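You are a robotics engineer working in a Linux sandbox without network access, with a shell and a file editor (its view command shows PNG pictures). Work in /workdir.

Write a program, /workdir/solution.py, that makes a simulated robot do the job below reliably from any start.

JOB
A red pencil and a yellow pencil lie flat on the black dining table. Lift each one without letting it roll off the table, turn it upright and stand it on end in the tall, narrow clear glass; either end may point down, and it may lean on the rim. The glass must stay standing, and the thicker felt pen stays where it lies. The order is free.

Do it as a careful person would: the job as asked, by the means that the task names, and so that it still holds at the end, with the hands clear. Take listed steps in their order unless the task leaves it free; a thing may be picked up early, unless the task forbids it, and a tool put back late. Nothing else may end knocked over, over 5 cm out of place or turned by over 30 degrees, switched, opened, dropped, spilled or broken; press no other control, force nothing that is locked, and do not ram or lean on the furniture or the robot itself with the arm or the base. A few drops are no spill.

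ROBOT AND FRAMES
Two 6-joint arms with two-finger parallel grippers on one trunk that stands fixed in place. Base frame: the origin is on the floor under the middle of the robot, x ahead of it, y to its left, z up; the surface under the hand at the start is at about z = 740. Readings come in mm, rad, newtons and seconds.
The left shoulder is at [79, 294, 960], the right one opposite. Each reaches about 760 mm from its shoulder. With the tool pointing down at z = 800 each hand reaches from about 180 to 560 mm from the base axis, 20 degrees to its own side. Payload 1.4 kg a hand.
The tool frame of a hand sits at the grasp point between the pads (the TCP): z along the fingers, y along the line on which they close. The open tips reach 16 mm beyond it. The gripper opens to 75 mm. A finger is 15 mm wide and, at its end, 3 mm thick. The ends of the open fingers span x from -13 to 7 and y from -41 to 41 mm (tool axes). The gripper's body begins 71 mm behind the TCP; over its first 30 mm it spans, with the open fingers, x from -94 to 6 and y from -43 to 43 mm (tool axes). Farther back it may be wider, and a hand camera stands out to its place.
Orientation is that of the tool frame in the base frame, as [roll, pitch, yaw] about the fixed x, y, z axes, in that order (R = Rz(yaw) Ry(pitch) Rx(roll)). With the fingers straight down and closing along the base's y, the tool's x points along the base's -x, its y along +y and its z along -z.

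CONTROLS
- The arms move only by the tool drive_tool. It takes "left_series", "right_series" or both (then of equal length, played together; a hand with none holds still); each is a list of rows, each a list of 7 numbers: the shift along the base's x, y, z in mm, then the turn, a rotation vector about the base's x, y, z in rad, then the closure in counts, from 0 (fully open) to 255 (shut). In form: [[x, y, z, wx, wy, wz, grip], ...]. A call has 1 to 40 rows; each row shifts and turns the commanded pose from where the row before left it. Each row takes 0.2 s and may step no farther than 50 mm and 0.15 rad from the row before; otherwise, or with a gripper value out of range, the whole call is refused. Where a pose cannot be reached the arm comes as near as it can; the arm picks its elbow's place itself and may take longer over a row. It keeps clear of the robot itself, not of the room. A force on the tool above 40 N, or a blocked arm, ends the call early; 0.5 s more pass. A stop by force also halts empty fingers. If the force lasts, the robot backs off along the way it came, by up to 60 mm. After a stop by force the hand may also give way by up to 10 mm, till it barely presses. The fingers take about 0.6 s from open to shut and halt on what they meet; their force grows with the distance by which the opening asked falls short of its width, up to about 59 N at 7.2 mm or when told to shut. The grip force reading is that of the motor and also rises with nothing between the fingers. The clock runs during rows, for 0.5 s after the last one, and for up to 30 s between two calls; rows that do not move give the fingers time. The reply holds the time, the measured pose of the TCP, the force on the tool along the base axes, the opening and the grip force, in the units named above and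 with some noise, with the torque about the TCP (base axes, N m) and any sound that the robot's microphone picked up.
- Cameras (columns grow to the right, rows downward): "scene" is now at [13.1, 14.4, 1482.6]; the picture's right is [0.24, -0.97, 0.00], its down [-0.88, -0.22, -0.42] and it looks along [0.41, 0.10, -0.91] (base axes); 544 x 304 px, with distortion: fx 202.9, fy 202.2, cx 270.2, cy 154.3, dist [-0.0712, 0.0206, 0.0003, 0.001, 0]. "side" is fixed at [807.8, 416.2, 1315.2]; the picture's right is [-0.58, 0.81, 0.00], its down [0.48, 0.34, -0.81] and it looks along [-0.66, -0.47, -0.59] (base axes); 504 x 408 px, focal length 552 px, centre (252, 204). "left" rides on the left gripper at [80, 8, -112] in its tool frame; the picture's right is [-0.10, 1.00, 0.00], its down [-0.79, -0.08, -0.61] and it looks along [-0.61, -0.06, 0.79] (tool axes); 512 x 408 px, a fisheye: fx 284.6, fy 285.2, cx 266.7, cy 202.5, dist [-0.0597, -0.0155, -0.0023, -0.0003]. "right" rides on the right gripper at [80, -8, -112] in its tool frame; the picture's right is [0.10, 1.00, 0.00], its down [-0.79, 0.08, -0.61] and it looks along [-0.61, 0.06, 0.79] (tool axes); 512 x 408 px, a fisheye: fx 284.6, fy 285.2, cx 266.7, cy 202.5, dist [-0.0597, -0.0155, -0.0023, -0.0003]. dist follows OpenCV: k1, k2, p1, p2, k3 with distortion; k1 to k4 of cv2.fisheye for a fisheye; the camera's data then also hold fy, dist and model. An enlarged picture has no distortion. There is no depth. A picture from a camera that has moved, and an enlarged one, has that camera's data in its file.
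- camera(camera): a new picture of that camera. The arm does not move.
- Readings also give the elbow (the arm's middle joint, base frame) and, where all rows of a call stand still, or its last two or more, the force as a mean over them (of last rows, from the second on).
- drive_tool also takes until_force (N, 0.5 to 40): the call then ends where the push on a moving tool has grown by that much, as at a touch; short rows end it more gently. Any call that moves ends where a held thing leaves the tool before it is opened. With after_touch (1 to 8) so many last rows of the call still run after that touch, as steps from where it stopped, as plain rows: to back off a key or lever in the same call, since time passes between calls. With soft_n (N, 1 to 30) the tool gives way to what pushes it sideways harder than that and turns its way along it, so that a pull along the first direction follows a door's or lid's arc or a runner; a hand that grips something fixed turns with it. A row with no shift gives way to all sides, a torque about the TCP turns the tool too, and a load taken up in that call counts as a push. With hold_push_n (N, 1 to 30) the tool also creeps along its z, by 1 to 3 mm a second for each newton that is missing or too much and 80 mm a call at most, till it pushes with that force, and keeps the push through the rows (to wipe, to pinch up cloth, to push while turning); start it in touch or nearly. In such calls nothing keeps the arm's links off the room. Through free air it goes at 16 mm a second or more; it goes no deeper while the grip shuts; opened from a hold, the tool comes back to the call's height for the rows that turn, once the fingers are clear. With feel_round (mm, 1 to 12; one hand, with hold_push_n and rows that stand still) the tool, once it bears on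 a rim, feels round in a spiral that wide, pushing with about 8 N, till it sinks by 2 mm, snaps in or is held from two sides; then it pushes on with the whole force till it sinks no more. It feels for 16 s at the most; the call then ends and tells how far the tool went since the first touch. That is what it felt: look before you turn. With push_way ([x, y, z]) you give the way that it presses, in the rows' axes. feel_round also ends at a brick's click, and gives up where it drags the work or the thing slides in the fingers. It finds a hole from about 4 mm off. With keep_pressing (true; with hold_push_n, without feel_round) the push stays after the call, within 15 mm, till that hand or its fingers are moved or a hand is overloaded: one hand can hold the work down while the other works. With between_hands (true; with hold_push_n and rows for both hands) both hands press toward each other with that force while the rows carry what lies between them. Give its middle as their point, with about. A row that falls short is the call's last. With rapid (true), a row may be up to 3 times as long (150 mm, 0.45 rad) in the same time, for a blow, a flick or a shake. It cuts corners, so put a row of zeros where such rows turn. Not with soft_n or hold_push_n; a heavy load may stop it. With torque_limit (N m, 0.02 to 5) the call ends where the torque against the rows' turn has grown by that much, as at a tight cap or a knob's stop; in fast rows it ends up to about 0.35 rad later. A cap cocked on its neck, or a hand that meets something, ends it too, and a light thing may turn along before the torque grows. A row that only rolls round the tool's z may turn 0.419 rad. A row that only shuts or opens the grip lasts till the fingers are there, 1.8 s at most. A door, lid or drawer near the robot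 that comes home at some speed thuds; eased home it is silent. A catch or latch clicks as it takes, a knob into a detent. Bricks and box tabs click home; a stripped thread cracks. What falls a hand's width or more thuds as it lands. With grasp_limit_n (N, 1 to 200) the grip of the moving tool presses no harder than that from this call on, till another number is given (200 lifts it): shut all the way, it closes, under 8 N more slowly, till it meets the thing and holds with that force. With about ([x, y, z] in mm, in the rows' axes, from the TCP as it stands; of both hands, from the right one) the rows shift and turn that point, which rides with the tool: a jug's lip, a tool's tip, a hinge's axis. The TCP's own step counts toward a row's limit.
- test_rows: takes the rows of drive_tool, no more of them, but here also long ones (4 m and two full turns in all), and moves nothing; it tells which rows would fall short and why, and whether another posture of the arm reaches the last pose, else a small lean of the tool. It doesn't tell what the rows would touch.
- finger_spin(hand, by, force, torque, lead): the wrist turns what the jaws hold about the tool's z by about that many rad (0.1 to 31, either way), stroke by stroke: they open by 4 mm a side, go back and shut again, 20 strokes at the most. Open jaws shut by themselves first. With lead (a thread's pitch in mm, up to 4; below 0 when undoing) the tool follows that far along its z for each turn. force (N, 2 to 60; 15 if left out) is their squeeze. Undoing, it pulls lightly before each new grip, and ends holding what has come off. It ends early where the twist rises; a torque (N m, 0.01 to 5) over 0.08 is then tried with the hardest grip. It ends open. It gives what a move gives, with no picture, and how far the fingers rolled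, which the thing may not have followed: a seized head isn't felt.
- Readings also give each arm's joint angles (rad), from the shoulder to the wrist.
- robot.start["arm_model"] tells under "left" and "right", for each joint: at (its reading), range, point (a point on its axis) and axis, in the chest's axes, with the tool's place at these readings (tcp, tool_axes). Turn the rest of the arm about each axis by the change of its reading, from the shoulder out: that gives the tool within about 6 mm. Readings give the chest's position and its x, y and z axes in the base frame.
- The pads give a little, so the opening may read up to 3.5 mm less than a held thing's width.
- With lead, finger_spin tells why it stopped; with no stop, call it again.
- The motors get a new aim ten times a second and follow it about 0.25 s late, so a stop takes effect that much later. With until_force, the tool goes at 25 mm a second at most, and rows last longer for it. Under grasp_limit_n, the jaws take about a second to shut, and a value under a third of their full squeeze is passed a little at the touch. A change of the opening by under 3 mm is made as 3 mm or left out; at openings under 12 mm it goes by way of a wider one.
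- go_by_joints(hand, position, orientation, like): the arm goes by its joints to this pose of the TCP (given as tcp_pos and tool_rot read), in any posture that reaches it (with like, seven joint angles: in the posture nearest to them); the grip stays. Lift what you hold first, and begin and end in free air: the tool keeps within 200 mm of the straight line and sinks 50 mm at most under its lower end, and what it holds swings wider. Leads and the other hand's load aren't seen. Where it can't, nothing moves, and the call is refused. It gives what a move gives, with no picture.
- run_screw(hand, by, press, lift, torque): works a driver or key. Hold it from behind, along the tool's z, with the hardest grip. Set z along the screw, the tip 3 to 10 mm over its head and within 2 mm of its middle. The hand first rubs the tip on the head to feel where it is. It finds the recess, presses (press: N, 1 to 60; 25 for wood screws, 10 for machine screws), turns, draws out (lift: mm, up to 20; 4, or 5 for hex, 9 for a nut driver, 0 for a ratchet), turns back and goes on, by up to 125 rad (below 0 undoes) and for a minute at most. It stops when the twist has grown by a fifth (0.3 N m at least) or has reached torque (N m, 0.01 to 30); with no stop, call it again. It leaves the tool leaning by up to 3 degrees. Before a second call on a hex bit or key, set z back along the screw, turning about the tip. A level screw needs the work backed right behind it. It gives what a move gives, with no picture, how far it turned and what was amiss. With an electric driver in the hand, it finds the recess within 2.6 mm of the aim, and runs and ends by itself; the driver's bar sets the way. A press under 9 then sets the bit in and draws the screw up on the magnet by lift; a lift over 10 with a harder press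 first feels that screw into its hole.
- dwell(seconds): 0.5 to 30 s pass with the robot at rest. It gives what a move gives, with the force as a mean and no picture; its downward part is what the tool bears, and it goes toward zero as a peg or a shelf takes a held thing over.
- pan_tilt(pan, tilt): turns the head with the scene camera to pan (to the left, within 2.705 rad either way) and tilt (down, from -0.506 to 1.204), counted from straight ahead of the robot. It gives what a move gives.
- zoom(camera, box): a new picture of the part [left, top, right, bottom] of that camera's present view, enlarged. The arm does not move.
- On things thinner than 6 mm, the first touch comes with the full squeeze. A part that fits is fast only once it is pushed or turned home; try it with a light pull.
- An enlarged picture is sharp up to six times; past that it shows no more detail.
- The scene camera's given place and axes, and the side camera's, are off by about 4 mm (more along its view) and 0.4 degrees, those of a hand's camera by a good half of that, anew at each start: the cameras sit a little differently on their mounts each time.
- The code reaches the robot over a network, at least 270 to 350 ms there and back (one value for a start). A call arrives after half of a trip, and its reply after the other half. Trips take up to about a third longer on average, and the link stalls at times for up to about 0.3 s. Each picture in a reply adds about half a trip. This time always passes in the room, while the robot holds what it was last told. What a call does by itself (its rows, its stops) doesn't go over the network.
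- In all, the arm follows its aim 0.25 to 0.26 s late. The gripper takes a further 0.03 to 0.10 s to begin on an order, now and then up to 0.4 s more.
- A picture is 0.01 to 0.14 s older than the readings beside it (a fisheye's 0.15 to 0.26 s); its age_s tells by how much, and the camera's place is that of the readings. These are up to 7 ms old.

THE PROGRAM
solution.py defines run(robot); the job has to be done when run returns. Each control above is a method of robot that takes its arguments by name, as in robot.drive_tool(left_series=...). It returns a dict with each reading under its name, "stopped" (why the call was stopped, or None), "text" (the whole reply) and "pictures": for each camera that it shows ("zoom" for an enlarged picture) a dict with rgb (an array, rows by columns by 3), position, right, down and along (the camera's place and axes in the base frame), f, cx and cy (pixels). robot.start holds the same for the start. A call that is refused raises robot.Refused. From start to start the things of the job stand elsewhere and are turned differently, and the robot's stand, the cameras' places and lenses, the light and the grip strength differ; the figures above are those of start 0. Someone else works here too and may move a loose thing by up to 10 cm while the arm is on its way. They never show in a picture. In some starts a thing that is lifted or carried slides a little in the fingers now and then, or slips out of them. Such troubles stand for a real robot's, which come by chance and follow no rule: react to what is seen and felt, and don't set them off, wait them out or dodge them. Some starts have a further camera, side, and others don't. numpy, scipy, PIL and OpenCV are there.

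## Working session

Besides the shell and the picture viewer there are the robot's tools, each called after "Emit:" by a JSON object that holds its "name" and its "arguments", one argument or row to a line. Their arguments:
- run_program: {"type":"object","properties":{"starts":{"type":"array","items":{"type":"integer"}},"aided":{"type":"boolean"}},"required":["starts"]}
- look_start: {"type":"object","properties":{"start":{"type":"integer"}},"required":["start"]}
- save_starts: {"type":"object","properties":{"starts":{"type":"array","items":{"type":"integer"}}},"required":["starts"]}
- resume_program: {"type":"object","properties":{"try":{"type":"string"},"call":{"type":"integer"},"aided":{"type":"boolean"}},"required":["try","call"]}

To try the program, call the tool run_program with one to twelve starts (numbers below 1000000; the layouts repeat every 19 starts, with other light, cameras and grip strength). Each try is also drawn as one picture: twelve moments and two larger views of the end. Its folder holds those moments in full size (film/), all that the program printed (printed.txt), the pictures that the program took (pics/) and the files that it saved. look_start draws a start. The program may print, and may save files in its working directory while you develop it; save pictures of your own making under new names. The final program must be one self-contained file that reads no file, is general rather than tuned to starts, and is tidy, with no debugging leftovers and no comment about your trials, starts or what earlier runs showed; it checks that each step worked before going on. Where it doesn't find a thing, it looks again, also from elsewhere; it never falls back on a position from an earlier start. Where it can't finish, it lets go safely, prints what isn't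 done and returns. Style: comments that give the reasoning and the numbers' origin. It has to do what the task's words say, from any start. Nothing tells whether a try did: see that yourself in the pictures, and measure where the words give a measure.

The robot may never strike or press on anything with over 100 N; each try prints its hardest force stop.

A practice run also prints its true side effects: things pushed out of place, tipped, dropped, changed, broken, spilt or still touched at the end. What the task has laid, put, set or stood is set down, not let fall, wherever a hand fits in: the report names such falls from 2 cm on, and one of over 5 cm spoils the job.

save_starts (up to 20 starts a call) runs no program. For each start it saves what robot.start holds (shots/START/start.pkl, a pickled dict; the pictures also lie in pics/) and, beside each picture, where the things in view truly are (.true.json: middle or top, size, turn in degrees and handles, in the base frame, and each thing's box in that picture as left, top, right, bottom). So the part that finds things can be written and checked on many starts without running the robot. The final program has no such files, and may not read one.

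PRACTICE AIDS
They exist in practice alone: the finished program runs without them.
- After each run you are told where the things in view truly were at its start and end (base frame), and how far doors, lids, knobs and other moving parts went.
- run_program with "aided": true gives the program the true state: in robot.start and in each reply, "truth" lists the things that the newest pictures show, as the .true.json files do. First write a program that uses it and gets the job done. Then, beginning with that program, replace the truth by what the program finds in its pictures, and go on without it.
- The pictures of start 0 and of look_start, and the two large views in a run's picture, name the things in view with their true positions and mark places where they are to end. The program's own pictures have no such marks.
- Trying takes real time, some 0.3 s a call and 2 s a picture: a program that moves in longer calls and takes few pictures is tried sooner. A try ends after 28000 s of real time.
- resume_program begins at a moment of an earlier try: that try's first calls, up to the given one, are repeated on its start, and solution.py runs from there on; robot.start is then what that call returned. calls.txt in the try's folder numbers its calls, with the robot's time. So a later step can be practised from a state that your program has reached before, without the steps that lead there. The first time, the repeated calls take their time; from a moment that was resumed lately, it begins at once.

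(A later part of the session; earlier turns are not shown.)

```bash
cd /workdir; sed -n 1,520p dev/sol.py
```

```text
"""Stand a red and a yellow pencil on end in a tall glass.

The glass is only 28 mm shorter inside than a pencil, so each pencil is pinched close to one
end, turned upright low over the table and lowered in until it stands on the glass's floor.
The arms' readings are off by centimetres at that pose and the glass tips at a touch, so the
held pencil is measured against the glass in pairs of pictures from two places of the head.

Lengths are in mm and angles in rad, in the base frame unless a comment says otherwise.
"""
from dataclasses import dataclass
from itertools import chain, product

import cv2
import numpy as np
from scipy.optimize import least_squares
from scipy.spatial import cKDTree
from scipy.spatial.transform import Rotation

UP = np.array([0.0, 0.0, 1.0])
HANDS = {"left": 1, "right": -1}    # the sign of y on each hand's side
COLOURS = ("yellow", "red")

# Sizes of the things, measured in enlarged pictures.
TABLE = 740.0
LENGTH, RADIUS = 160.0, 4.0         # a six-sided pencil, 8 over its corners and 7 over its flats
LYING_Z = TABLE + 3.5               # the axis of a pencil that lies on a flat
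RIM_Z, RIM_R = 879.5, 30.5          # the middle of the glass's rim bead
BEAD = 1.3                          # the bead's radius
FLOOR_Z, FLOOR_R = 749.0, 21.3      # the floor inside the glass
FOOT_R = 23.2                       # the glass's outside at the table

# The grip, in the tool frame. The pencil crosses the fingertips at PINCH, 75 degrees off the
# tool's z, its long part under the hand camera. With less, the gripper's body would come down
# on the table; with more, the wrist cannot bend far enough to hold the pencil upright.
SLANT = np.radians(75)
ALONG = np.array([np.sin(SLANT), 0.0, np.cos(SLANT)])
PINCH = np.array([0.0, 0.0, 14.0])
# How much of the pencil sticks out behind the pinch: the pads reach 10 back, and the
# sharpened cone is 20 long, so that their lowest corner still bears on the full thickness.
STUB = {"blunt": 15.0, "sharp": 25.0}
OPEN, LOOSE, SHUT = 170, 180, 255   # grip counts for gaps of 25, 22 and 0
SQUEEZE = 25                        # N; ample for a few grams, and harmless to wood

BESIDE = 115.0                      # from the glass's axis to where the pencil is turned upright
BESIDE_Z = TABLE + 60               # its lower end there, where the readings can be 30 off
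# The lower end's height over the glass, or over a pencil that is in it.
HOVER = 22.0                        # for the last look before it goes in
CROSS = 48.0                        # on the way across, where a stretched arm sags by 15
TRAVEL_Z = 955.0                    # an empty hand at this height clears a pencil in the glass
ROUNDS = 20                         # picks in all, for pencils that are moved away or slip out


class Setback(Exception):
    """A step did not work; the hand has to withdraw, and the table is looked at afresh."""


class Awkward(Setback):
    """A setback that the chosen grasp may be to blame for."""


# ---------------------------------------------------------------------------------- geometry

def unit(v):
    v = np.asarray(v, float)
    return v / np.maximum(np.linalg.norm(v, axis=-1, keepdims=True), 1e-9)


def heading(angle):
    return np.array([np.cos(angle), np.sin(angle), 0.0])


def bearing(v):
    return np.arctan2(v[1], v[0])


def angle_between(a, b):
    return np.arccos(np.clip(unit(a) @ unit(b), -1, 1))


def limited(v, most):
    return v * min(1.0, most / max(np.linalg.norm(v), 1e-9))


def ring(radius, z, angles):
    angles = np.asarray(angles, float)
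    return np.column_stack([radius * np.cos(angles), radius * np.sin(angles), z + 0 * angles])


def column(centre, radius, low, high):
    """Points that bound an upright cylinder."""
    angles = np.arange(8) * np.pi / 4
    return np.vstack([ring(radius, z, angles) for z in (low, high)]) + centre * [1, 1, 0]


def grid(x0, x1, y0, y1, step, z):
    x, y = np.meshgrid(np.arange(x0, x1, step), np.arange(y0, y1, step), indexing="ij")
    return np.stack([x, y, z + 0.0 * x], -1)


@dataclass
class Rod:
    """A pencil's axis: one end, and the direction to the other."""
    start: np.ndarray
    way: np.ndarray

    def at(self, s):
        return self.start + np.multiply.outer(s, self.way)

    def at_height(self, z):
        return self.at((z - self.start[2]) / self.way[2])

    def reversed(self):
        return Rod(self.at(LENGTH), -self.way)

    def distance(self, points):
        s = np.clip((points - self.start) @ self.way, 0, LENGTH)
        return np.linalg.norm(points - self.at(s), axis=-1)


def tool_axes(way, facing):
    """The tool's axes with the pencil along `way` and the fingers pointing toward `facing`."""
    facing = unit(facing - (facing @ way) * way)
    x = np.sin(SLANT) * way - np.cos(SLANT) * facing
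    z = np.cos(SLANT) * way + np.sin(SLANT) * facing
    return np.column_stack([x, np.cross(z, x), z])


def pinching(point, axes):
    """The pose (TCP, axes) that puts the pinch at a point."""
    return point - axes @ PINCH, axes


def raised(pose, height):
    return pose[0] + height * UP, pose[1]


def turned(pose, angle):
    return pose[0], Rotation.from_rotvec(angle * UP).as_matrix() @ pose[1]


def step_between(a, b):
    """The shift and the rotation vector that lead from one pose to another."""
    return np.r_[b[0] - a[0], Rotation.from_matrix(b[1] @ a[1].T).as_rotvec()]


def divided(a, b, stride):
    """The way from one pose to another as a count of equal steps, and that step."""
    step = step_between(a, b)
    count = int(max(np.linalg.norm(step[:3]) / stride, np.linalg.norm(step[3:]) / 0.12)) + 1
    return count, step / count


def poses_along(poses):
    """The poses that a hand passes on its way through some, at most 20 apart."""
    passed = poses[:1]
    for a, b in zip(poses, poses[1:]):
        count, step = divided(a, b, 20)
        passed += [(a[0] + i * step[:3], Rotation.from_rotvec(i * step[3:]).as_matrix() @ a[1])
                   for i in range(1, count + 1)]
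    return passed


def park_pose(hand):
    """Aside with the fingers down, out of the head's view of the table."""
    return np.array([300.0, 300.0 * HANDS[hand], 1000.0]), np.diag([-1.0, 1.0, -1.0])


def finger_points(gap, spacing):
    """The fingers' outline in the tool frame, from close-up pictures of the gripper."""
    points = []
    for z in np.arange(16, -72, -spacing):
        back = np.interp(z, [-40, -27, 16], [-94, -50, -6])
        half = min(gap / 2 + 3 + 0.37 * (16 - z), 43)
        points += product(np.linspace(back, 6, 2 + int((6 - back) / 12)),
                          np.linspace(-half, half, 7), [z])
    return np.array(points)


def hand_points():
    """The whole hand in the tool frame: fingers, body, motor and wrist, camera and its stalk."""
    boxes = [(-94, 6, 43, -101, -71), (-85, -5, 40, -280, -101),
             (74, 102, 22, -136, -108), (-5, 74, 14, -140, -120)]
    points = list(finger_points(25, 7))
    for x0, x1, half, z0, z1 in boxes:
        spans = (x0, x1), (-half, half), (z0, z1)
        points += product(*(np.linspace(a, b, 2 + int((b - a) / 18)) for a, b in spans))
    return np.array(points)


HAND = hand_points()
FINGERTIPS = np.array([point for point in finger_points(22, 3) if point[0] > -20])


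# ---------------------------------------------------------------------------------- pictures

class View:
    """A picture with its camera; `mount` is the camera's shift and turn in its own axes."""

    def __init__(self, picture, mount=np.zeros(6)):
        axes = np.column_stack([unit(picture[name]) for name in ("right", "down", "along")])
        self.picture = picture
        self.rgb = np.asarray(picture["rgb"])
        self.place = picture["position"] + axes @ mount[:3]
        self.axes = axes @ Rotation.from_rotvec(mount[3:]).as_matrix()
        self.focal = np.array([picture["f"], picture.get("fy", picture["f"])])
        # The centre is counted from the picture's corner, half a pixel before the first pixel.
        self.centre = np.array([picture["cx"], picture["cy"]]) - 0.5
        self.size = np.array(self.rgb.shape[1::-1])

    def pixel(self, points):
        local = (points - self.place) @ self.axes
        off_axis = np.maximum(np.hypot(local[..., 0], local[..., 1]), 1e-9)
        k = self.picture.get("dist", [0, 0])
        if self.picture.get("model") == "fisheye":
            r = np.arctan2(off_axis, local[..., 2])
            r = r * (1 + k[0] * r**2 + k[1] * r**4 + k[2] * r**6 + k[3] * r**8)
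        else:
            r = off_axis / np.maximum(local[..., 2], 1e-3)
            r = r * (1 + k[0] * r**2 + k[1] * r**4)
        return self.centre + self.focal * local[..., :2] * (r / off_axis)[..., None]

    def on_level(self, rays, z):
        """Where lines of sight meet the height z."""
        return self.place + rays * (z - self.place[2]) / rays[..., 2:]

    def on_table(self, pixels):
        """The table's points at pixels of an enlarged, hence undistorted, picture."""
        xy = (pixels - self.centre) / self.focal
        return self.on_level(np.column_stack([xy, np.ones(len(xy))]) @ self.axes.T, TABLE)

    def sample(self, points, image=None):
        """The picture, or an image made from it, at points in space; NaN outside the view."""
        image = np.asarray(self.rgb if image is None else image, np.float32)
        pixels = self.pixel(points).reshape(-1, 2).astype(np.float32)
        count = len(pixels)
        rows = np.pad(pixels, ((0, -count % 512), (0, 0))).reshape(-1, 512, 2)
        values = cv2.remap(image, rows, None, cv2.INTER_LINEAR, borderValue=(np.nan,) * 4)
        depth = image.shape[2:]
        return values.reshape((-1,) + depth)[:count].reshape(points.shape[:-1] + depth)

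    def shade(self, blur):
        """Log brightness, in which contrasts do not depend on the exposure."""
        return cv2.GaussianBlur(np.log(self.rgb.mean(2) + 8), (0, 0), blur)


def paint(rgb, colour):
    """How surely each sample has a pencil's colour, from 0 to 1.

    Most samples show the neutral table, which gives the white balance. The hue is 0 for pure
    red and 1 for pure yellow; the pencils are saturated above 0.5, the wooden floor to 0.35.
    The dark table makes the cameras overexpose, which clips the cast and halves the saturation.
    """
    seen = rgb[np.isfinite(rgb[..., 0])]
    grey = np.median(seen, 0) + 10 if len(seen) else np.ones(3)
    rgb = np.nan_to_num(rgb)
    burnt = np.clip((rgb[..., 0] - 225) / 25, 0, 1)
    balance = np.clip(grey.mean() / grey, 0.8, 1.25) ** (1 - burnt[..., None])
    r, g, b = np.moveaxis(rgb * balance, -1, 0)
    hue = (g - b) / np.maximum(r - b, 1)
    fits = hue < 0.4 if colour == "red" else (hue > 0.55 + 0.15 * burnt) & (hue < 1.25)
    saturation = (r - b) / (r + 25) * (1 + 0.5 * burnt)
    return (np.clip((saturation - 0.2) / 0.3, 0, 1) * fits).astype(np.float32)


def strip(view, rod, along, sideways):
    """The picture resampled in mm along and across a rod, and the direction across."""
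    across = unit(np.cross(rod.way, rod.at(LENGTH / 2) - view.place))
    return view.sample(rod.at(along)[:, None] + np.outer(sideways, across)), across


def trace(view, guess, colour, reach):
    """A rod that the view shows on the pencil's centre line, within `reach` of a guess."""
    s = np.arange(-reach, LENGTH + reach)
    middle = LENGTH / 2

    # Roughly: the straight band, at up to 35 degrees to the guess, that holds the most colour
    # beyond what lies 12 to either side of it.
    t = np.arange(-reach - 25.0, reach + 25)
    rgb, across = strip(view, guess, s, t)
    weight = paint(rgb, colour) * np.nan_to_num(rgb[..., 0]) / 255
    bands = []
    for slope in np.arange(-0.7, 0.7, 0.015):
        shear = np.array([[1, slope, -slope * (middle + reach)], [0, 1, 0]])
        sheared = cv2.warpAffine(weight, shear, weight.shape[::-1],
                                 flags=cv2.INTER_LINEAR | cv2.WARP_INVERSE_MAP)
        sums = np.convolve(sheared.sum(0), np.ones(7), "same")
        sums = sums[25:-25] - np.maximum(sums[13:-37], sums[37:-13])
        bands.append((sums.max(), slope, t[25 + sums.argmax()]))
    _, slope, offset = max(bands)
    way = unit(guess.way + slope * across)
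    rough = Rod(guess.at(middle) + offset * across - middle * way, way)

    # Finely: a flat that catches the light turns white, so the colour's middle can be 2 off.
    # Each row gets a rising and a falling edge one pencil's width apart instead, in a mix
    # of channels in which every flat is brighter than the table.
    step = 0.2
    t = np.arange(-12, 12.01, step)
    rgb, across = strip(view, rough, s, np.r_[t, 13:40, -40:-13])
    coloured = paint(rgb, colour)[:, np.flatnonzero(np.abs(t) < 3)].max(1) > 0.6
    level = rgb[:, :len(t)] @ ([1, -0.6, 0] if colour == "red" else [1, 0, 0])
    level = cv2.GaussianBlur(np.sqrt(np.maximum(level, 0)), (9, 5), sigmaX=1.5, sigmaY=1)
    rise = np.nan_to_num(np.gradient(level, axis=1))
    widths = np.arange(round(6.6 / step), round(9.8 / step))
    left = np.arange(len(t) - widths[-1])[:, None]
    centres = t[left] + widths * step / 2
    pairs = np.sqrt(rise[:, left].clip(0) * (-rise[:, left + widths]).clip(0))
    pairs = (pairs * (np.abs(centres) < 3.5)).reshape(len(s), -1)
    best = pairs.argmax(1)
    strength, centre, width = pairs.max(1), centres.ravel()[best], widths[best % len(widths)]
    if coloured.sum() < 30:
        return None
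    good = coloured & (strength > 0.4 * np.percentile(strength[coloured], 75))
    if good.sum() < 30:
        return None
    good &= np.abs(width - np.median(width[good])) * step < 0.9

    def misfit(line, scale=1.0):
        return (line[0] + line[1] * s[good] / LENGTH - centre[good]) / scale

    line = np.zeros(2)
    for scale in (1.0, 0.15):
        line = least_squares(misfit, line, loss="cauchy", args=(scale,)).x
    if (np.abs(misfit(line)) < 0.4).sum() < 30:
        return None
    return Rod(rough.start + line[0] * across, unit(LENGTH * way + line[1] * across))


def extent(view, rod, colour):
    """Where the pencil's colour begins and ends along a rod, in its longest unbroken run."""
    s = np.arange(-70, LENGTH + 70, 0.5)
    rgb, _ = strip(view, rod, s, np.arange(-30, 30.1, 0.5))
    painted = paint(rgb, colour)
    # The middle 4 mm are to have the colour, and not also both flanks 8 away, as the floor would.
    on = np.flatnonzero(painted[:, 56:65].max(1) - painted[:, [44, 76]].min(1) > 0.4)
    if not len(on):
        return None
    # Gaps of up to 6 are bridged: the glass's rim may cross the pencil.
    run = max(np.split(on, np.flatnonzero(np.diff(on) > 12) + 1), key=len)
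    return s[run[0]] - 0.25, s[run[-1]] + 0.25


def overshoot(view, point, way, end):
    """How far an end seems to reach past itself: a blunt end's edge, seen aslant, does."""
    if end == "sharp":
        return 0.0
    return 3.7 * abs(1 / np.tan(max(angle_between(way, point - view.place), 0.3)))


def trace_lying(view, guess, colour, reach, z=LYING_Z):
    """A pencil that lies at height z: a rod from its first end, and the length that shows."""
    seen = trace(view, guess, colour, reach)
    if seen is None:
        return None, 0.0
    a, b = view.on_level(seen.at(np.array([0, LENGTH / 2])) - view.place, z)
    rod = Rod(a, unit(b - a))
    ends = extent(view, rod, colour)
    if ends is None:
        return None, 0.0
    return Rod(rod.at(ends[0]), rod.way), ends[1] - ends[0]


def trace_upright(views, guess, colour, reach):
    """An upright pencil's axis: where the planes through it and the two cameras meet."""
    normals = []
    for view in views:
        seen = trace(view, guess, colour, reach)
        if seen is None:
            return None
        normals.append(unit(np.cross(seen.start - view.place, seen.way)))
    way = unit(np.cross(*normals))
    way = way * np.sign(way @ guess.way)
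    if way @ guess.way < 0.8:
        return None
    sides = [normal @ view.place for normal, view in zip(normals, views)]
    start = np.linalg.solve([*normals, way], [*sides, way @ guess.start])
    return Rod(start, way)


def lower_end(views, rod, colour, end):
    """How far along a downward rod the pencil ends, or None if no view shows that end free."""
    found = []
    for view in views:
        ends = extent(view, rod, colour)
        if ends is None:
            continue
        # The other pencil, or the picture's border, may cut it short.
        rgb, _ = strip(view, rod, ends[1] + np.arange(1.0, 6), np.arange(-40.0, 41))
        other = next(name for name in COLOURS if name != colour)
        if np.isfinite(rgb[:, 38:43]).all() and paint(rgb, other)[:, 38:43].mean() < 0.2:
            found.append(ends[1] - overshoot(view, rod.at(ends[1]), rod.way, end))
    if not found:
        return None
    return np.mean(found) if np.ptp(found) < 5 else max(found)


def blunt_end_first(view, rod, length):
    """The lying pencil from its blunt end, which fills more of its width than the cone does."""
    def bulk(s):
        red = strip(view, rod, s, np.arange(-9.0, 9.1))[0][..., 0]
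        return np.nansum(red[:, 6:13]) - 3.5 * np.nansum(red[:, [0, -1]])

    rod = Rod(rod.at((length - LENGTH) / 2), rod.way)
    near = np.arange(3.0, 10)
    return rod if bulk(near) > bulk(LENGTH - near) else rod.reversed()


def fit_glass(view, guess, reach):
    """The glass's place near a guess, and how well its outline fits there (0 to 1).

    Pairs of points straddle its edges: the rim is a light band, the side walls are dark,
    the floor is lighter than the wall behind it, and the foot is darker than the table.
    """
    to_camera = (view.place - guess)[:2]
    near = bearing(to_camera)
    taper = (RIM_R + 1 - FOOT_R) / (RIM_Z - TABLE)
    # The side walls show where the line of sight is a tangent to the cone.
    tangent = np.arccos(min((FOOT_R + taper * (view.place[2] - TABLE)) / np.hypot(*to_camera), 1))
    round_, arc = np.arange(48) * np.pi / 24, np.linspace(-1.3, 1.3, 16)
    z = np.linspace(TABLE + 15, RIM_Z - 20, 20)
    wall = FOOT_R + taper * (z - TABLE)
    edges = [(RIM_R, RIM_R - 2.2, RIM_Z, round_), (RIM_R, RIM_R + 2.2, RIM_Z, round_),
             (wall + 0.3, wall - 1.7, z, np.full(len(z), near + tangent)),
             (wall + 0.3, wall - 1.7, z, np.full(len(z), near - tangent)),
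             (FLOOR_R - 1, FLOOR_R + 1, FLOOR_Z, near + np.pi + arc),
             (FOOT_R + 1, FOOT_R - 1, TABLE, near + arc)]
    light = np.vstack([ring(r, height, angles) for r, _, height, angles in edges])
    dark = np.vstack([ring(r, height, angles) for _, r, height, angles in edges])
    shade = view.shade(0.6)
    place = guess
    for span, step in ((reach, 1.0), (1.5, 0.2)):
        places = (place * [1, 1, 0] + grid(-span, span, -span, span, step, 0)).reshape(-1, 1, 3)
        contrast = view.sample(places + light, shade) - view.sample(places + dark, shade)
        scores = np.nan_to_num(np.tanh(contrast / 0.12)).mean(1)
        place = places[scores.argmax(), 0]
    return place, scores.max()


class Overview:
    """One picture of the whole table, laid out as a map."""
    AREA = (150, 850, -520, 520)    # as far as the hands reach
    CELL = 2.0

    def __init__(self, view):
        self.view = view
        self.points = grid(*self.AREA, self.CELL, LYING_Z)
        self.rgb = view.sample(self.points)
        x, y = self.points[:, 0, 0], self.points[0, :, 1]
        # The innermost long steps are the table's edges. Chairs hide parts of its sides, and
        # both pencils in a line would run across half its width.
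        sides = y[self.long_steps(self.rgb, 0.5)]
        self.right = sides[sides < 0].max(initial=y[0]) - self.CELL
        self.left = sides[sides > 0].min(initial=y[-1]) + self.CELL
        across = (y > self.right + 6) & (y < self.left - 6)
        ends = x[self.long_steps(self.rgb[:, across].transpose(1, 0, 2), 0.7)]
        self.near = ends[ends < x.mean()].max(initial=x[0]) - self.CELL
        self.inside = np.isfinite(self.rgb[..., 0]) & np.outer(x > self.near + 6, across)

    @staticmethod
    def long_steps(rgb, share):
        """The columns of a map at which its colour steps by a quarter, over a share of them."""
        shade = cv2.GaussianBlur(np.log(rgb + 8), (1, 9), 3)
        step = np.abs(shade[:, 4:] - shade[:, :-4]).max(2)
        length = np.maximum(np.isfinite(step).sum(0), 100)
        return 2 + np.flatnonzero((np.nan_to_num(step) > 0.25).sum(0) > share * length)

    def glass_guesses(self):
        """The likeliest places of the glass, which tints the table behind it green."""
        rgb = cv2.GaussianBlur(self.view.rgb.astype(np.float32), (0, 0), 1.2)
        tint = np.log((rgb[..., 1] + 4) / (rgb[..., 0] + 4))
        tint = tint - np.nanmedian(self.view.sample(self.points[self.inside], tint))
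        tint = np.clip(tint, -0.03, 0.15)
        places = (self.points * [1, 1, 0])[::2, ::2][self.inside[::2, ::2]]

        def mean_tint(sideways):
            offsets = np.array(list(product([0], sideways, range(745, 850, 15))))
            return np.nan_to_num(self.view.sample(places[:, None] + offsets, tint)).mean(1)

        scores = mean_tint([-18, -9, 0, 9, 18]) - np.maximum(mean_tint([-40]), mean_tint([40]))
        for _ in range(4):
            best = places[scores.argmax()]
            scores[np.linalg.norm(places - best, axis=1) < 35] = -1
            yield best

    def pencil_guesses(self, colour):
        """Thin, straight streaks of a colour on the table, the nearest to full length first."""
        mask = ((paint(self.rgb, colour) > 0.5) & self.inside).astype(np.uint8)
        count, labels = cv2.connectedComponents(cv2.dilate(mask, np.ones((5, 5))))
        found = []
        for label in range(1, count):
            points = self.points[(labels == label) & (mask > 0)]
            if len(points) < 25:
                continue
            centre = points.mean(0)
            axes = np.linalg.svd(points - centre, full_matrices=False)[2]
            along, across = axes[:2] @ (points - centre).T
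            if np.ptp(along) > 60 and across.std() < 6:
                start = centre + (along.min() + along.max() - LENGTH) / 2 * axes[0]
                found.append((abs(np.ptp(along) - LENGTH), Rod(start, axes[0])))
        return [rod for _, rod in sorted(found, key=lambda pair: pair[0])[:3]]

    def clutter(self):
        """Points on the tops of whatever lies bright on the dark table, like the felt pen."""
        value = np.nan_to_num(self.rgb).max(2).astype(np.uint8)
        bright = (value.astype(int) - cv2.medianBlur(value, 25) > 60) & self.inside
        _, labels, stats, _ = cv2.connectedComponentsWithStats(bright.astype(np.uint8))
        large = stats[:, cv2.CC_STAT_AREA] * self.CELL**2 > 300    # glints are smaller
        return self.points[bright & large[labels]] + 6 * UP        # the pen is 11 thick


def table_matches(a, b, centre):
    """Pairs of pixels at which two views show the same spot of the table's mottling."""
    points = grid(centre[0] - 230, centre[0] + 230, centre[1] - 230, centre[1] + 230, 1.0, TABLE)
    maps = []
    for view in (a, b):
        shade = view.sample(points, view.shade(0.3))
        detail = cv2.GaussianBlur(shade, (0, 0), 1.2) - cv2.GaussianBlur(shade, (25, 25), 6)
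        maps.append(np.nan_to_num(np.tanh(detail / 0.15)))
    half, reach = 24, 26    # patches of 5 cm; the mount's error shifts them by up to 2 cm
    wide = half + reach
    pairs = []
```

```bash
cd /workdir; sed -n 520,930p dev/sol.py
```

```text
    pairs = []
    for i, j in product(range(wide, len(points) - wide, 18), repeat=2):
        patch = maps[0][i - half:i + half + 1, j - half:j + half + 1]
        if (patch == 0).any():
            continue
        fit = cv2.matchTemplate(maps[1][i - wide:i + wide + 1, j - wide:j + wide + 1], patch,
                                cv2.TM_CCOEFF_NORMED)
        u, v = np.unravel_index(fit.argmax(), fit.shape)
        if fit[u, v] < 0.7 or min(u, v) == 0 or max(u, v) == 2 * reach:
            continue
        # The top of a parabola through the peak gives fractions of a millimetre.
        fine = [0.5 * (f[0] - f[2]) / min(f[0] - 2 * f[1] + f[2], -1e-6)
                for f in (fit[u - 1:u + 2, v], fit[u, v - 1:v + 2])]
        shift = [u - reach + fine[0], v - reach + fine[1], 0]
        pairs.append([a.pixel(points[i, j]), b.pixel(points[i, j] + shift)])
    return np.reshape(pairs, (-1, 2, 2))


def fit_mount(views, centre):
    """The head camera's error on its mount, from views of the table at different pans.

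    The stated 4 mm and 0.4 degrees would spoil a depth from two such views by centimetres.
    """
    spread = np.array([3, 3, 5, 0.007, 0.007, 0.007])
    pairs = [(i, j, table_matches(views[i], views[j], centre))
             for i in range(len(views)) for j in range(i)]

    def misfit(error, scale):
        moved = [View(view.picture, error * spread) for view in views]
        gaps = [moved[i].on_table(pixels[:, 0]) - moved[j].on_table(pixels[:, 1])
                for i, j, pixels in pairs]
        return np.r_[np.vstack(gaps)[:, :2].ravel() / scale, 0.5 * error]

    error = np.zeros(6)
    for scale in (3.0, 1.0, 0.3):
        error = least_squares(misfit, error, loss="cauchy", args=(scale,)).x
    return error * spread


# ------------------------------------------------------------------------------------- robot

class Rig:
    """The robot's controls, in poses (TCP, axes) and in points to look at."""

    def __init__(self, robot):
        self.robot = robot
        self.readings = robot.start
        self.aim = {hand: self.pose(hand) for hand in HANDS}
        self.grip = dict.fromkeys(HANDS, 0)
        self.lens = robot.start["pictures"]["scene"]
        self.head = tuple(robot.start["head pan, tilt"])
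        self.neck = self.lens["position"] - self.head_camera(*self.head)["position"]
        self.mount = np.zeros(6)

    def pose(self, hand):
        turn = Rotation.from_euler("xyz", self.readings[hand + "_tool_rot"])
        return np.array(self.readings[hand + "_tcp_pos"], float), turn.as_matrix()

    def holds(self, hand):
        """A pencil keeps the shut fingers 5.4 to 7 apart; empty ones read 0."""
        return self.grip[hand] == SHUT and 3.5 < self.readings[hand + "_gripper_width"] < 9.5

    def drive(self, hand, poses, grip=None, stride=30.0, wait=1, **options):
        """Go through poses in rows of at most `stride` and 0.12 rad, then rest `wait` rows."""
        if grip is not None:
            self.grip[hand] = grip
        rows = []
        for pose in poses:
            count, step = divided(self.aim[hand], pose, stride)
            rows += [[*step.tolist(), self.grip[hand]]] * count
            self.aim[hand] = pose
        rows += [[0.0] * 6 + [self.grip[hand]]] * wait
        for first in range(0, len(rows), 40):
            self.readings = self.robot.drive_tool(
                **{hand + "_series": rows[first:first + 40]}, **options)
            short = f"{hand} hand out of reach" in self.readings["text"]
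            if short or self.readings["stopped"]:
                # This is true within the friction's 10 or so, until the hand is parked.
                self.aim[hand] = self.pose(hand)
                if short:
                    raise Awkward("the arm falls short")
                raise Setback(self.readings["stopped"].split(";")[0])

    def lag(self, hand):
        """How far the hand reads above its aim; friction makes that 3 to 7 on the way down."""
        return self.pose(hand)[0][2] - self.aim[hand][0][2]

    def steer(self, hand, pose, stride=12.0):
        """Go to where the readings give a pose.

        Friction holds the arm some mm off its aim. That lag stays the same as long as the hand
        goes on downward, so it is added to the aim.
        """
        lag = step_between(self.pose(hand), self.aim[hand])
        turn = Rotation.from_rotvec(limited(lag[3:], 0.04)).as_matrix()
        self.drive(hand, [(pose[0] + limited(lag[:3], 20), turn @ pose[1])], stride=stride)

    def park(self, hand, height):
        """Straight up to a height, then aside."""
        aim, parked = self.aim[hand], park_pose(hand)
        for pose in (raised(aim, max(height - aim[0][2], 0)), parked):
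            try:
                self.drive(hand, [pose], wait=0)
            except Setback as setback:
                print(f"{hand} hand, on its way aside: {setback}")
        # Rows are steps from the last aim, which a stop leaves in doubt; this sets it outright.
        try:
            self.readings = self.robot.go_by_joints(
                hand=hand, position=parked[0].tolist(), orientation=[np.pi, 0.0, np.pi],
                like=list(self.robot.start[hand + "_joint angles"]))
        except self.robot.Refused as refusal:
            print(f"{hand} hand, on its way aside: {refusal}")
        else:
            self.aim[hand] = self.pose(hand) if self.readings["stopped"] else parked

    def reaches(self, hand, poses):
        steps = map(step_between, [self.aim[hand], *poses], poses)
        rows = [[*step.tolist(), self.grip[hand]] for step in steps]
        try:
            return f"{hand} hand would fall short" not in self.robot.test_rows(
                **{hand + "_series": rows})
        except self.robot.Refused:
            return False

    @staticmethod
    def head_camera(pan, tilt):
        """The scene camera from the neck; the offsets fit its stated places as the head turns."""
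        along = np.cos(tilt) * heading(pan) - np.sin(tilt) * UP
        right = heading(pan - np.pi / 2)
        down = np.cross(along, right)
        return dict(along=along, right=right, down=down,
                    position=3.5 * heading(pan) - 20.7 * down + 92 * along)

    def head_view(self, head):
        """The geometry that the scene camera would have at a pan and tilt."""
        camera = self.head_camera(*head)
        return View({**self.lens, **camera, "position": self.neck + camera["position"]})

    def widest_pair(self, points):
        """Two head poses that keep the points in view and set the camera farthest apart.

        The camera sits ahead of the pan axis, which gives some 120 between its two places.
        """
        fitting = []
        for head in product(np.arange(-1.4, 1.41, 0.05), np.arange(0.5, 1.2, 0.05)):
            view = self.head_view(head)
            pixels = view.pixel(points)
            if (pixels > 4).all() and (pixels < view.size - 4).all():
                fitting.append((view.place[1], head))
        return [max(fitting)[1], min(fitting)[1]]

    def look(self, head, points):
        """An enlarged picture of the points from a head pose."""
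        if head != self.head:
            self.readings = self.robot.pan_tilt(pan=float(head[0]), tilt=float(head[1]))
            self.head = head
        view = self.head_view(head)
        pixels = view.pixel(points)
        low = np.clip(pixels.min(0) - 3, 0, view.size - 24)
        high = np.clip(pixels.max(0) + 3, low + 24, view.size)
        reply = self.robot.zoom(camera="scene", box=[int(v) for v in (*low, *high)])
        return View(reply["pictures"]["zoom"], self.mount)

    def look_twice(self, heads, points):
        """The points from both head poses, beginning with the one that the head is in."""
        return [self.look(head, points) for head in sorted(heads, key=lambda h: h != self.head)]

    def hand_view(self, hand):
        return View(self.robot.camera(camera=hand)["pictures"][hand])


# ------------------------------------------------------------------------------------- plans

@dataclass
class Stand:
    """How a pencil is to stand in the glass when the fingers open."""
    foot: np.ndarray    # its lower end, from the point under the glass's axis at z = 0
    axes: np.ndarray    # the tool's true axes
    score: float


def facing_glass(glass, hand, swing):
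    """The fingers' direction at the glass: `swing` off the line of sight, to leave it free."""
    return heading(bearing(glass) - HANDS[hand] * swing)


def choose_stand(glass, hand, swings, stub, other):
    """The stance with the most room to the glass and to the pencil that is in it, if any.

    The pencil leans a few degrees, so that it sinks against the rim on a known side. The first
    one leans away from the robot and stands on that side too, which leaves the near half of
    the floor to the second and keeps its top from under either hand.
    """
    best = None
    for swing in swings:
        facing = facing_glass(glass, hand, swing)
        if other is None:
            away = heading(bearing(glass) - HANDS[hand] * np.radians(25))
            choices = [(offset * away, (offset + 12) * away) for offset in (6, 4, 2)]
        else:
            angles = np.arange(12) * np.pi / 6
            feet = np.vstack([ring(radius, 0, angles) for radius in (7, 10, 12.5)])
            choices = [(foot, foot + lean) for foot in feet for lean in ring(9, 0, angles)]
        for foot, mouth in choices:
            rod = Rod(foot + FLOOR_Z * UP, unit(mouth - foot + (RIM_Z - FLOOR_Z) * UP))
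            axes = tool_axes(-rod.way, facing)
            room = min(FLOOR_R - np.hypot(*foot[:2]), RIM_R - 3 - np.hypot(*mouth[:2])) - RADIUS
            # Where the fingers would come within 5 of the rim, they stop that much higher.
            fingers = rod.at(LENGTH - stub) + (FINGERTIPS - PINCH) @ axes.T
            over_rim = np.abs(np.hypot(fingers[:, 0], fingers[:, 1]) - RIM_R) < 3
            rise = max(RIM_Z + BEAD + 5 - fingers[over_rim, 2].min(), 0.0)
            if other is None:
                room = min(room, foot @ away)    # the room that is left to the second
            else:
                # The pencil comes straight down, so it sweeps from the plumb line to its lean.
                s = np.arange(0, LENGTH, 8.0)
                swept = np.vstack([rod.at(s), rod.start + np.outer(s, UP)])
                room = min(room, other.distance(swept + glass).min() - 2 * RADIUS + 1)
                # The other's top stands higher than the fingers and must stay 6 from them.
                tops = other.at(np.array([0.85, 0.92, 1]) * LENGTH) - glass
                aside = np.linalg.norm(fingers[:, None, :2] - tops[:, :2], axis=2).min(1)
                under = fingers[aside < RADIUS + 6, 2]
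                rise = max(rise, tops[-1, 2] + 5 - under.min(initial=np.inf))
            # Leaning away from the hand, it falls clear of the fingers.
            score = min(room, 8) - 0.5 * rise + 15 * rod.way @ facing - abs(swing - swings[0]) * 3
            if best is None or score > best.score:
                best = Stand(rod.start + rise * UP, axes, score)
    return best


@dataclass
class Grasp:
    """A way to take a lying pencil."""
    colour: str
    hand: str
    end: str        # the end that lies behind the fingers
    rod: Rod        # from that end
    stub: float     # from that end to the pinch
    lift: float     # how high the pencil is raised before it is carried off
    lean: float     # of the fingers about the pencil, pointing away from the robot

    def pinch_pose(self, rod=None):
        rod = rod or self.rod
        return pinching(rod.at(self.stub), tool_axes(rod.way, np.array([self.lean, 0, -1])))

    def approach(self, rod=None):
        """The empty hand's way: across at 110 or more, above all but the glass, then down."""
        pose = self.pinch_pose(rod)
        return [park_pose(self.hand), raised(pose, max(self.lift, 110)), pose]


@dataclass
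class Upend(Grasp):
    """A grasp close to one end, to turn the pencil upright beside the glass."""
    swing: float    # see facing_glass

    def carry(self, glass):
        """Up a little, then round and upright, with the free end kept low: a slip falls short."""
        facing = facing_glass(glass, self.hand, self.swing)
        # Bearings from 0 to 2 pi make the pencil swing by the robot's side, as the wrist can.
        first, last = bearing(self.rod.way) % (2 * np.pi), bearing(-facing) % (2 * np.pi)
        poses = [raised(self.pinch_pose(), self.lift)]
        for share in np.linspace(0.1, 1, 10):
            out, pitch = heading(first + share * (last - first)), share * np.pi / 2
            way = np.cos(pitch) * out - np.sin(pitch) * UP
            middle = (1 - share) * self.rod.at(LENGTH / 2) + share * (glass - BESIDE * facing)
            tip = middle + LENGTH / 2 * way
            tip[2] = max(LYING_Z + self.lift, TABLE + share * (BESIDE_Z - TABLE))
            axes = tool_axes(way, -np.sin(pitch) * out - np.cos(pitch) * UP)
            poses.append(pinching(tip - (LENGTH - self.stub) * way, axes))
        return poses


@dataclass
class Shift(Grasp):
    """A grasp anywhere along a pencil, to lay it where there is room to take it by an end."""
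    goal: Rod

    def carry(self, glass):
        return [raised(self.pinch_pose(rod), self.lift) for rod in (self.rod, self.goal)]


class Obstacles:
    """What a hand has to keep clear of while it takes the pencil that lies along `rod`."""

    def __init__(self, glass, top, overview, rod):
        self.glass, self.top, self.overview = glass, top, overview
        clutter = overview.clutter()
        self.others = cKDTree(clutter[rod.distance(clutter - 6 * UP) > RADIUS + 4])

    def room_to_glass(self, points):
        """The least distance from points to the glass, or to the pencil that sticks out of it."""
        radius = np.interp(points[:, 2], [TABLE, RIM_Z, RIM_Z + 30],
                           [FOOT_R, RIM_R + BEAD, RIM_R + 8])
        aside = np.linalg.norm((points - self.glass)[:, :2], axis=1) - radius
        above = points[:, 2] - self.top
        return np.where(above > 0, np.hypot(aside.clip(0), above), aside).min()

    def free_places(self, rod):
        """Rods crosswise on the table with 25 of free space round them, the nearest first.

        They lie as far out to a side as lets the hand take their outer end; see `cost`.
        """
        way = heading(np.copysign(np.pi / 2, rod.way[1]))
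        sides = self.overview.right + LENGTH / 2 + 85, self.overview.left - LENGTH / 2 - 85
        middles = np.array(list(product(np.arange(self.overview.near + 90, 510, 30), sides,
                                        [LYING_Z])))
        for middle in sorted(middles, key=lambda m: np.linalg.norm(m - rod.at(LENGTH / 2))):
            place = Rod(middle - LENGTH / 2 * way, way)
            points = place.at(np.linspace(0, LENGTH, 17))
            if min(self.room_to_glass(points), self.others.query(points)[0].min()) > 25:
                yield place

    def cost(self, grasp):
        """What speaks against a grasp, about 1 for a slight drawback; infinite if it collides."""
        carry = poses_along(grasp.carry(self.glass))
        poses = poses_along(grasp.approach()) + carry
        if isinstance(grasp, Shift):
            poses += poses_along(grasp.approach(grasp.goal))
        hands = np.array([tcp + HAND @ axes.T for tcp, axes in poses])

        def doubt(axes):
            """The readings' error grows to 15 as the wrist turns the pencil upright."""
            return 15 * abs((axes @ ALONG)[2])

        room = min(self.room_to_glass(hand) - doubt(axes) for hand, (_, axes) in zip(hands, poses))
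        # A pencil that lies close to the glass only has to come no closer.
        s = np.linspace(0, LENGTH, 17)
        allowance = max(20 - self.room_to_glass(grasp.rod.at(s)), 0)
        for tcp, axes in carry:
            pencil = tcp + (PINCH + np.outer(s - grasp.stub, ALONG)) @ axes.T
            room = min(room, self.room_to_glass(pencil) + allowance - doubt(axes))

        # Beside the table, chairs and a bag on one rise up to 55 above its top, from 20 beyond
        # its edge on; the gripper's body, which reaches 100 behind the pinch, would rest on them.
        low = hands[hands[..., 2] < TABLE + 55]
        overhang = max(low[:, 1].max() - self.overview.left, self.overview.right - low[:, 1].min())
        finger_room = self.others.query(low, distance_upper_bound=10)[0].min()
        if room < 5 or finger_room < 1.5 or overhang > 20:
            return np.inf
        return ((max(28 - room, 0) / 5)**2 + (max(9 - finger_room, 0) / 2)**2
                + (max(overhang - 10, 0) / 5)**2)


def from_end(rod, end):
    """A pencil's rod, which runs from its blunt end, as it runs from the given end."""
    return rod if end == "blunt" else rod.reversed()


def ranked(options, most=np.inf):
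    """From pairs of cost and grasp, the grasps that cost less than `most`, the cheapest first."""
    return [grasp for cost, grasp in sorted(options, key=lambda pair: pair[0]) if cost < most]


def other_end(end):
    return "sharp" if end == "blunt" else "blunt"


class Held:
    """A pencil in the fingers, in the tool frame as the readings give it.

    This takes up both the readings' error and any slide of the pencil.
    """

    def __init__(self, grasp):
        self.grasp = grasp
        self.local = Rod(PINCH - grasp.stub * ALONG, ALONG)
        self.measured = False

    def rod(self, pose):
        return Rod(pose[0] + pose[1] @ self.local.start, pose[1] @ self.local.way)

    def tip(self, pose):
        return self.rod(pose).at(LENGTH)

    def seen_at(self, rod, pose):
        self.local = Rod((rod.start - pose[0]) @ pose[1], rod.way @ pose[1])
        self.measured = True

    def pose_for(self, tip, axes):
        """The reading at which the pencil's lower end is at `tip` and the tool truly has `axes`."""
        error = Rotation.align_vectors([self.local.way], [ALONG])[0].as_matrix()
        read = axes @ error.T
        return tip - read @ self.local.at(LENGTH), read


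# --------------------------------------------------------------------------------------- job

class Job:
    # Head poses for the table: the first shows all of it, the others are for a second look.
    OVERVIEWS = ((0.0, 1.0), (0.5, 0.95), (-0.5, 0.95), (0.0, 0.75))
    # See facing_glass. The first suits most places; the others are for a far or a near glass.
    SWINGS = tuple(np.radians([60, 45, 80]))
    # Over the felt pen, over the things beside the table, and over the glass.
    LIFTS = (40, 110, 190)
    LEANS = (0.0, 0.14)     # 8 degrees let the hand reach 35 farther
    FAIR = 8    # a grasp that costs more is tried only if the pencil cannot be laid elsewhere

    def __init__(self, robot):
        self.rig = Rig(robot)
        self.glass = None       # the point under the glass's axis at z = 0
        self.heads = None       # the two head poses for measuring near the glass
        self.standing = {}      # the pencils in the glass, as rods from the floor up
        self.failed = []        # grasps that turned out awkward

    def do(self):
        """Look, take the next step and clear the view, until no pencil is left on the table."""
        for hand in HANDS:
            self.rig.park(hand, TRAVEL_Z)
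        self.calibrate()
        for round_ in range(ROUNDS + 1):
```

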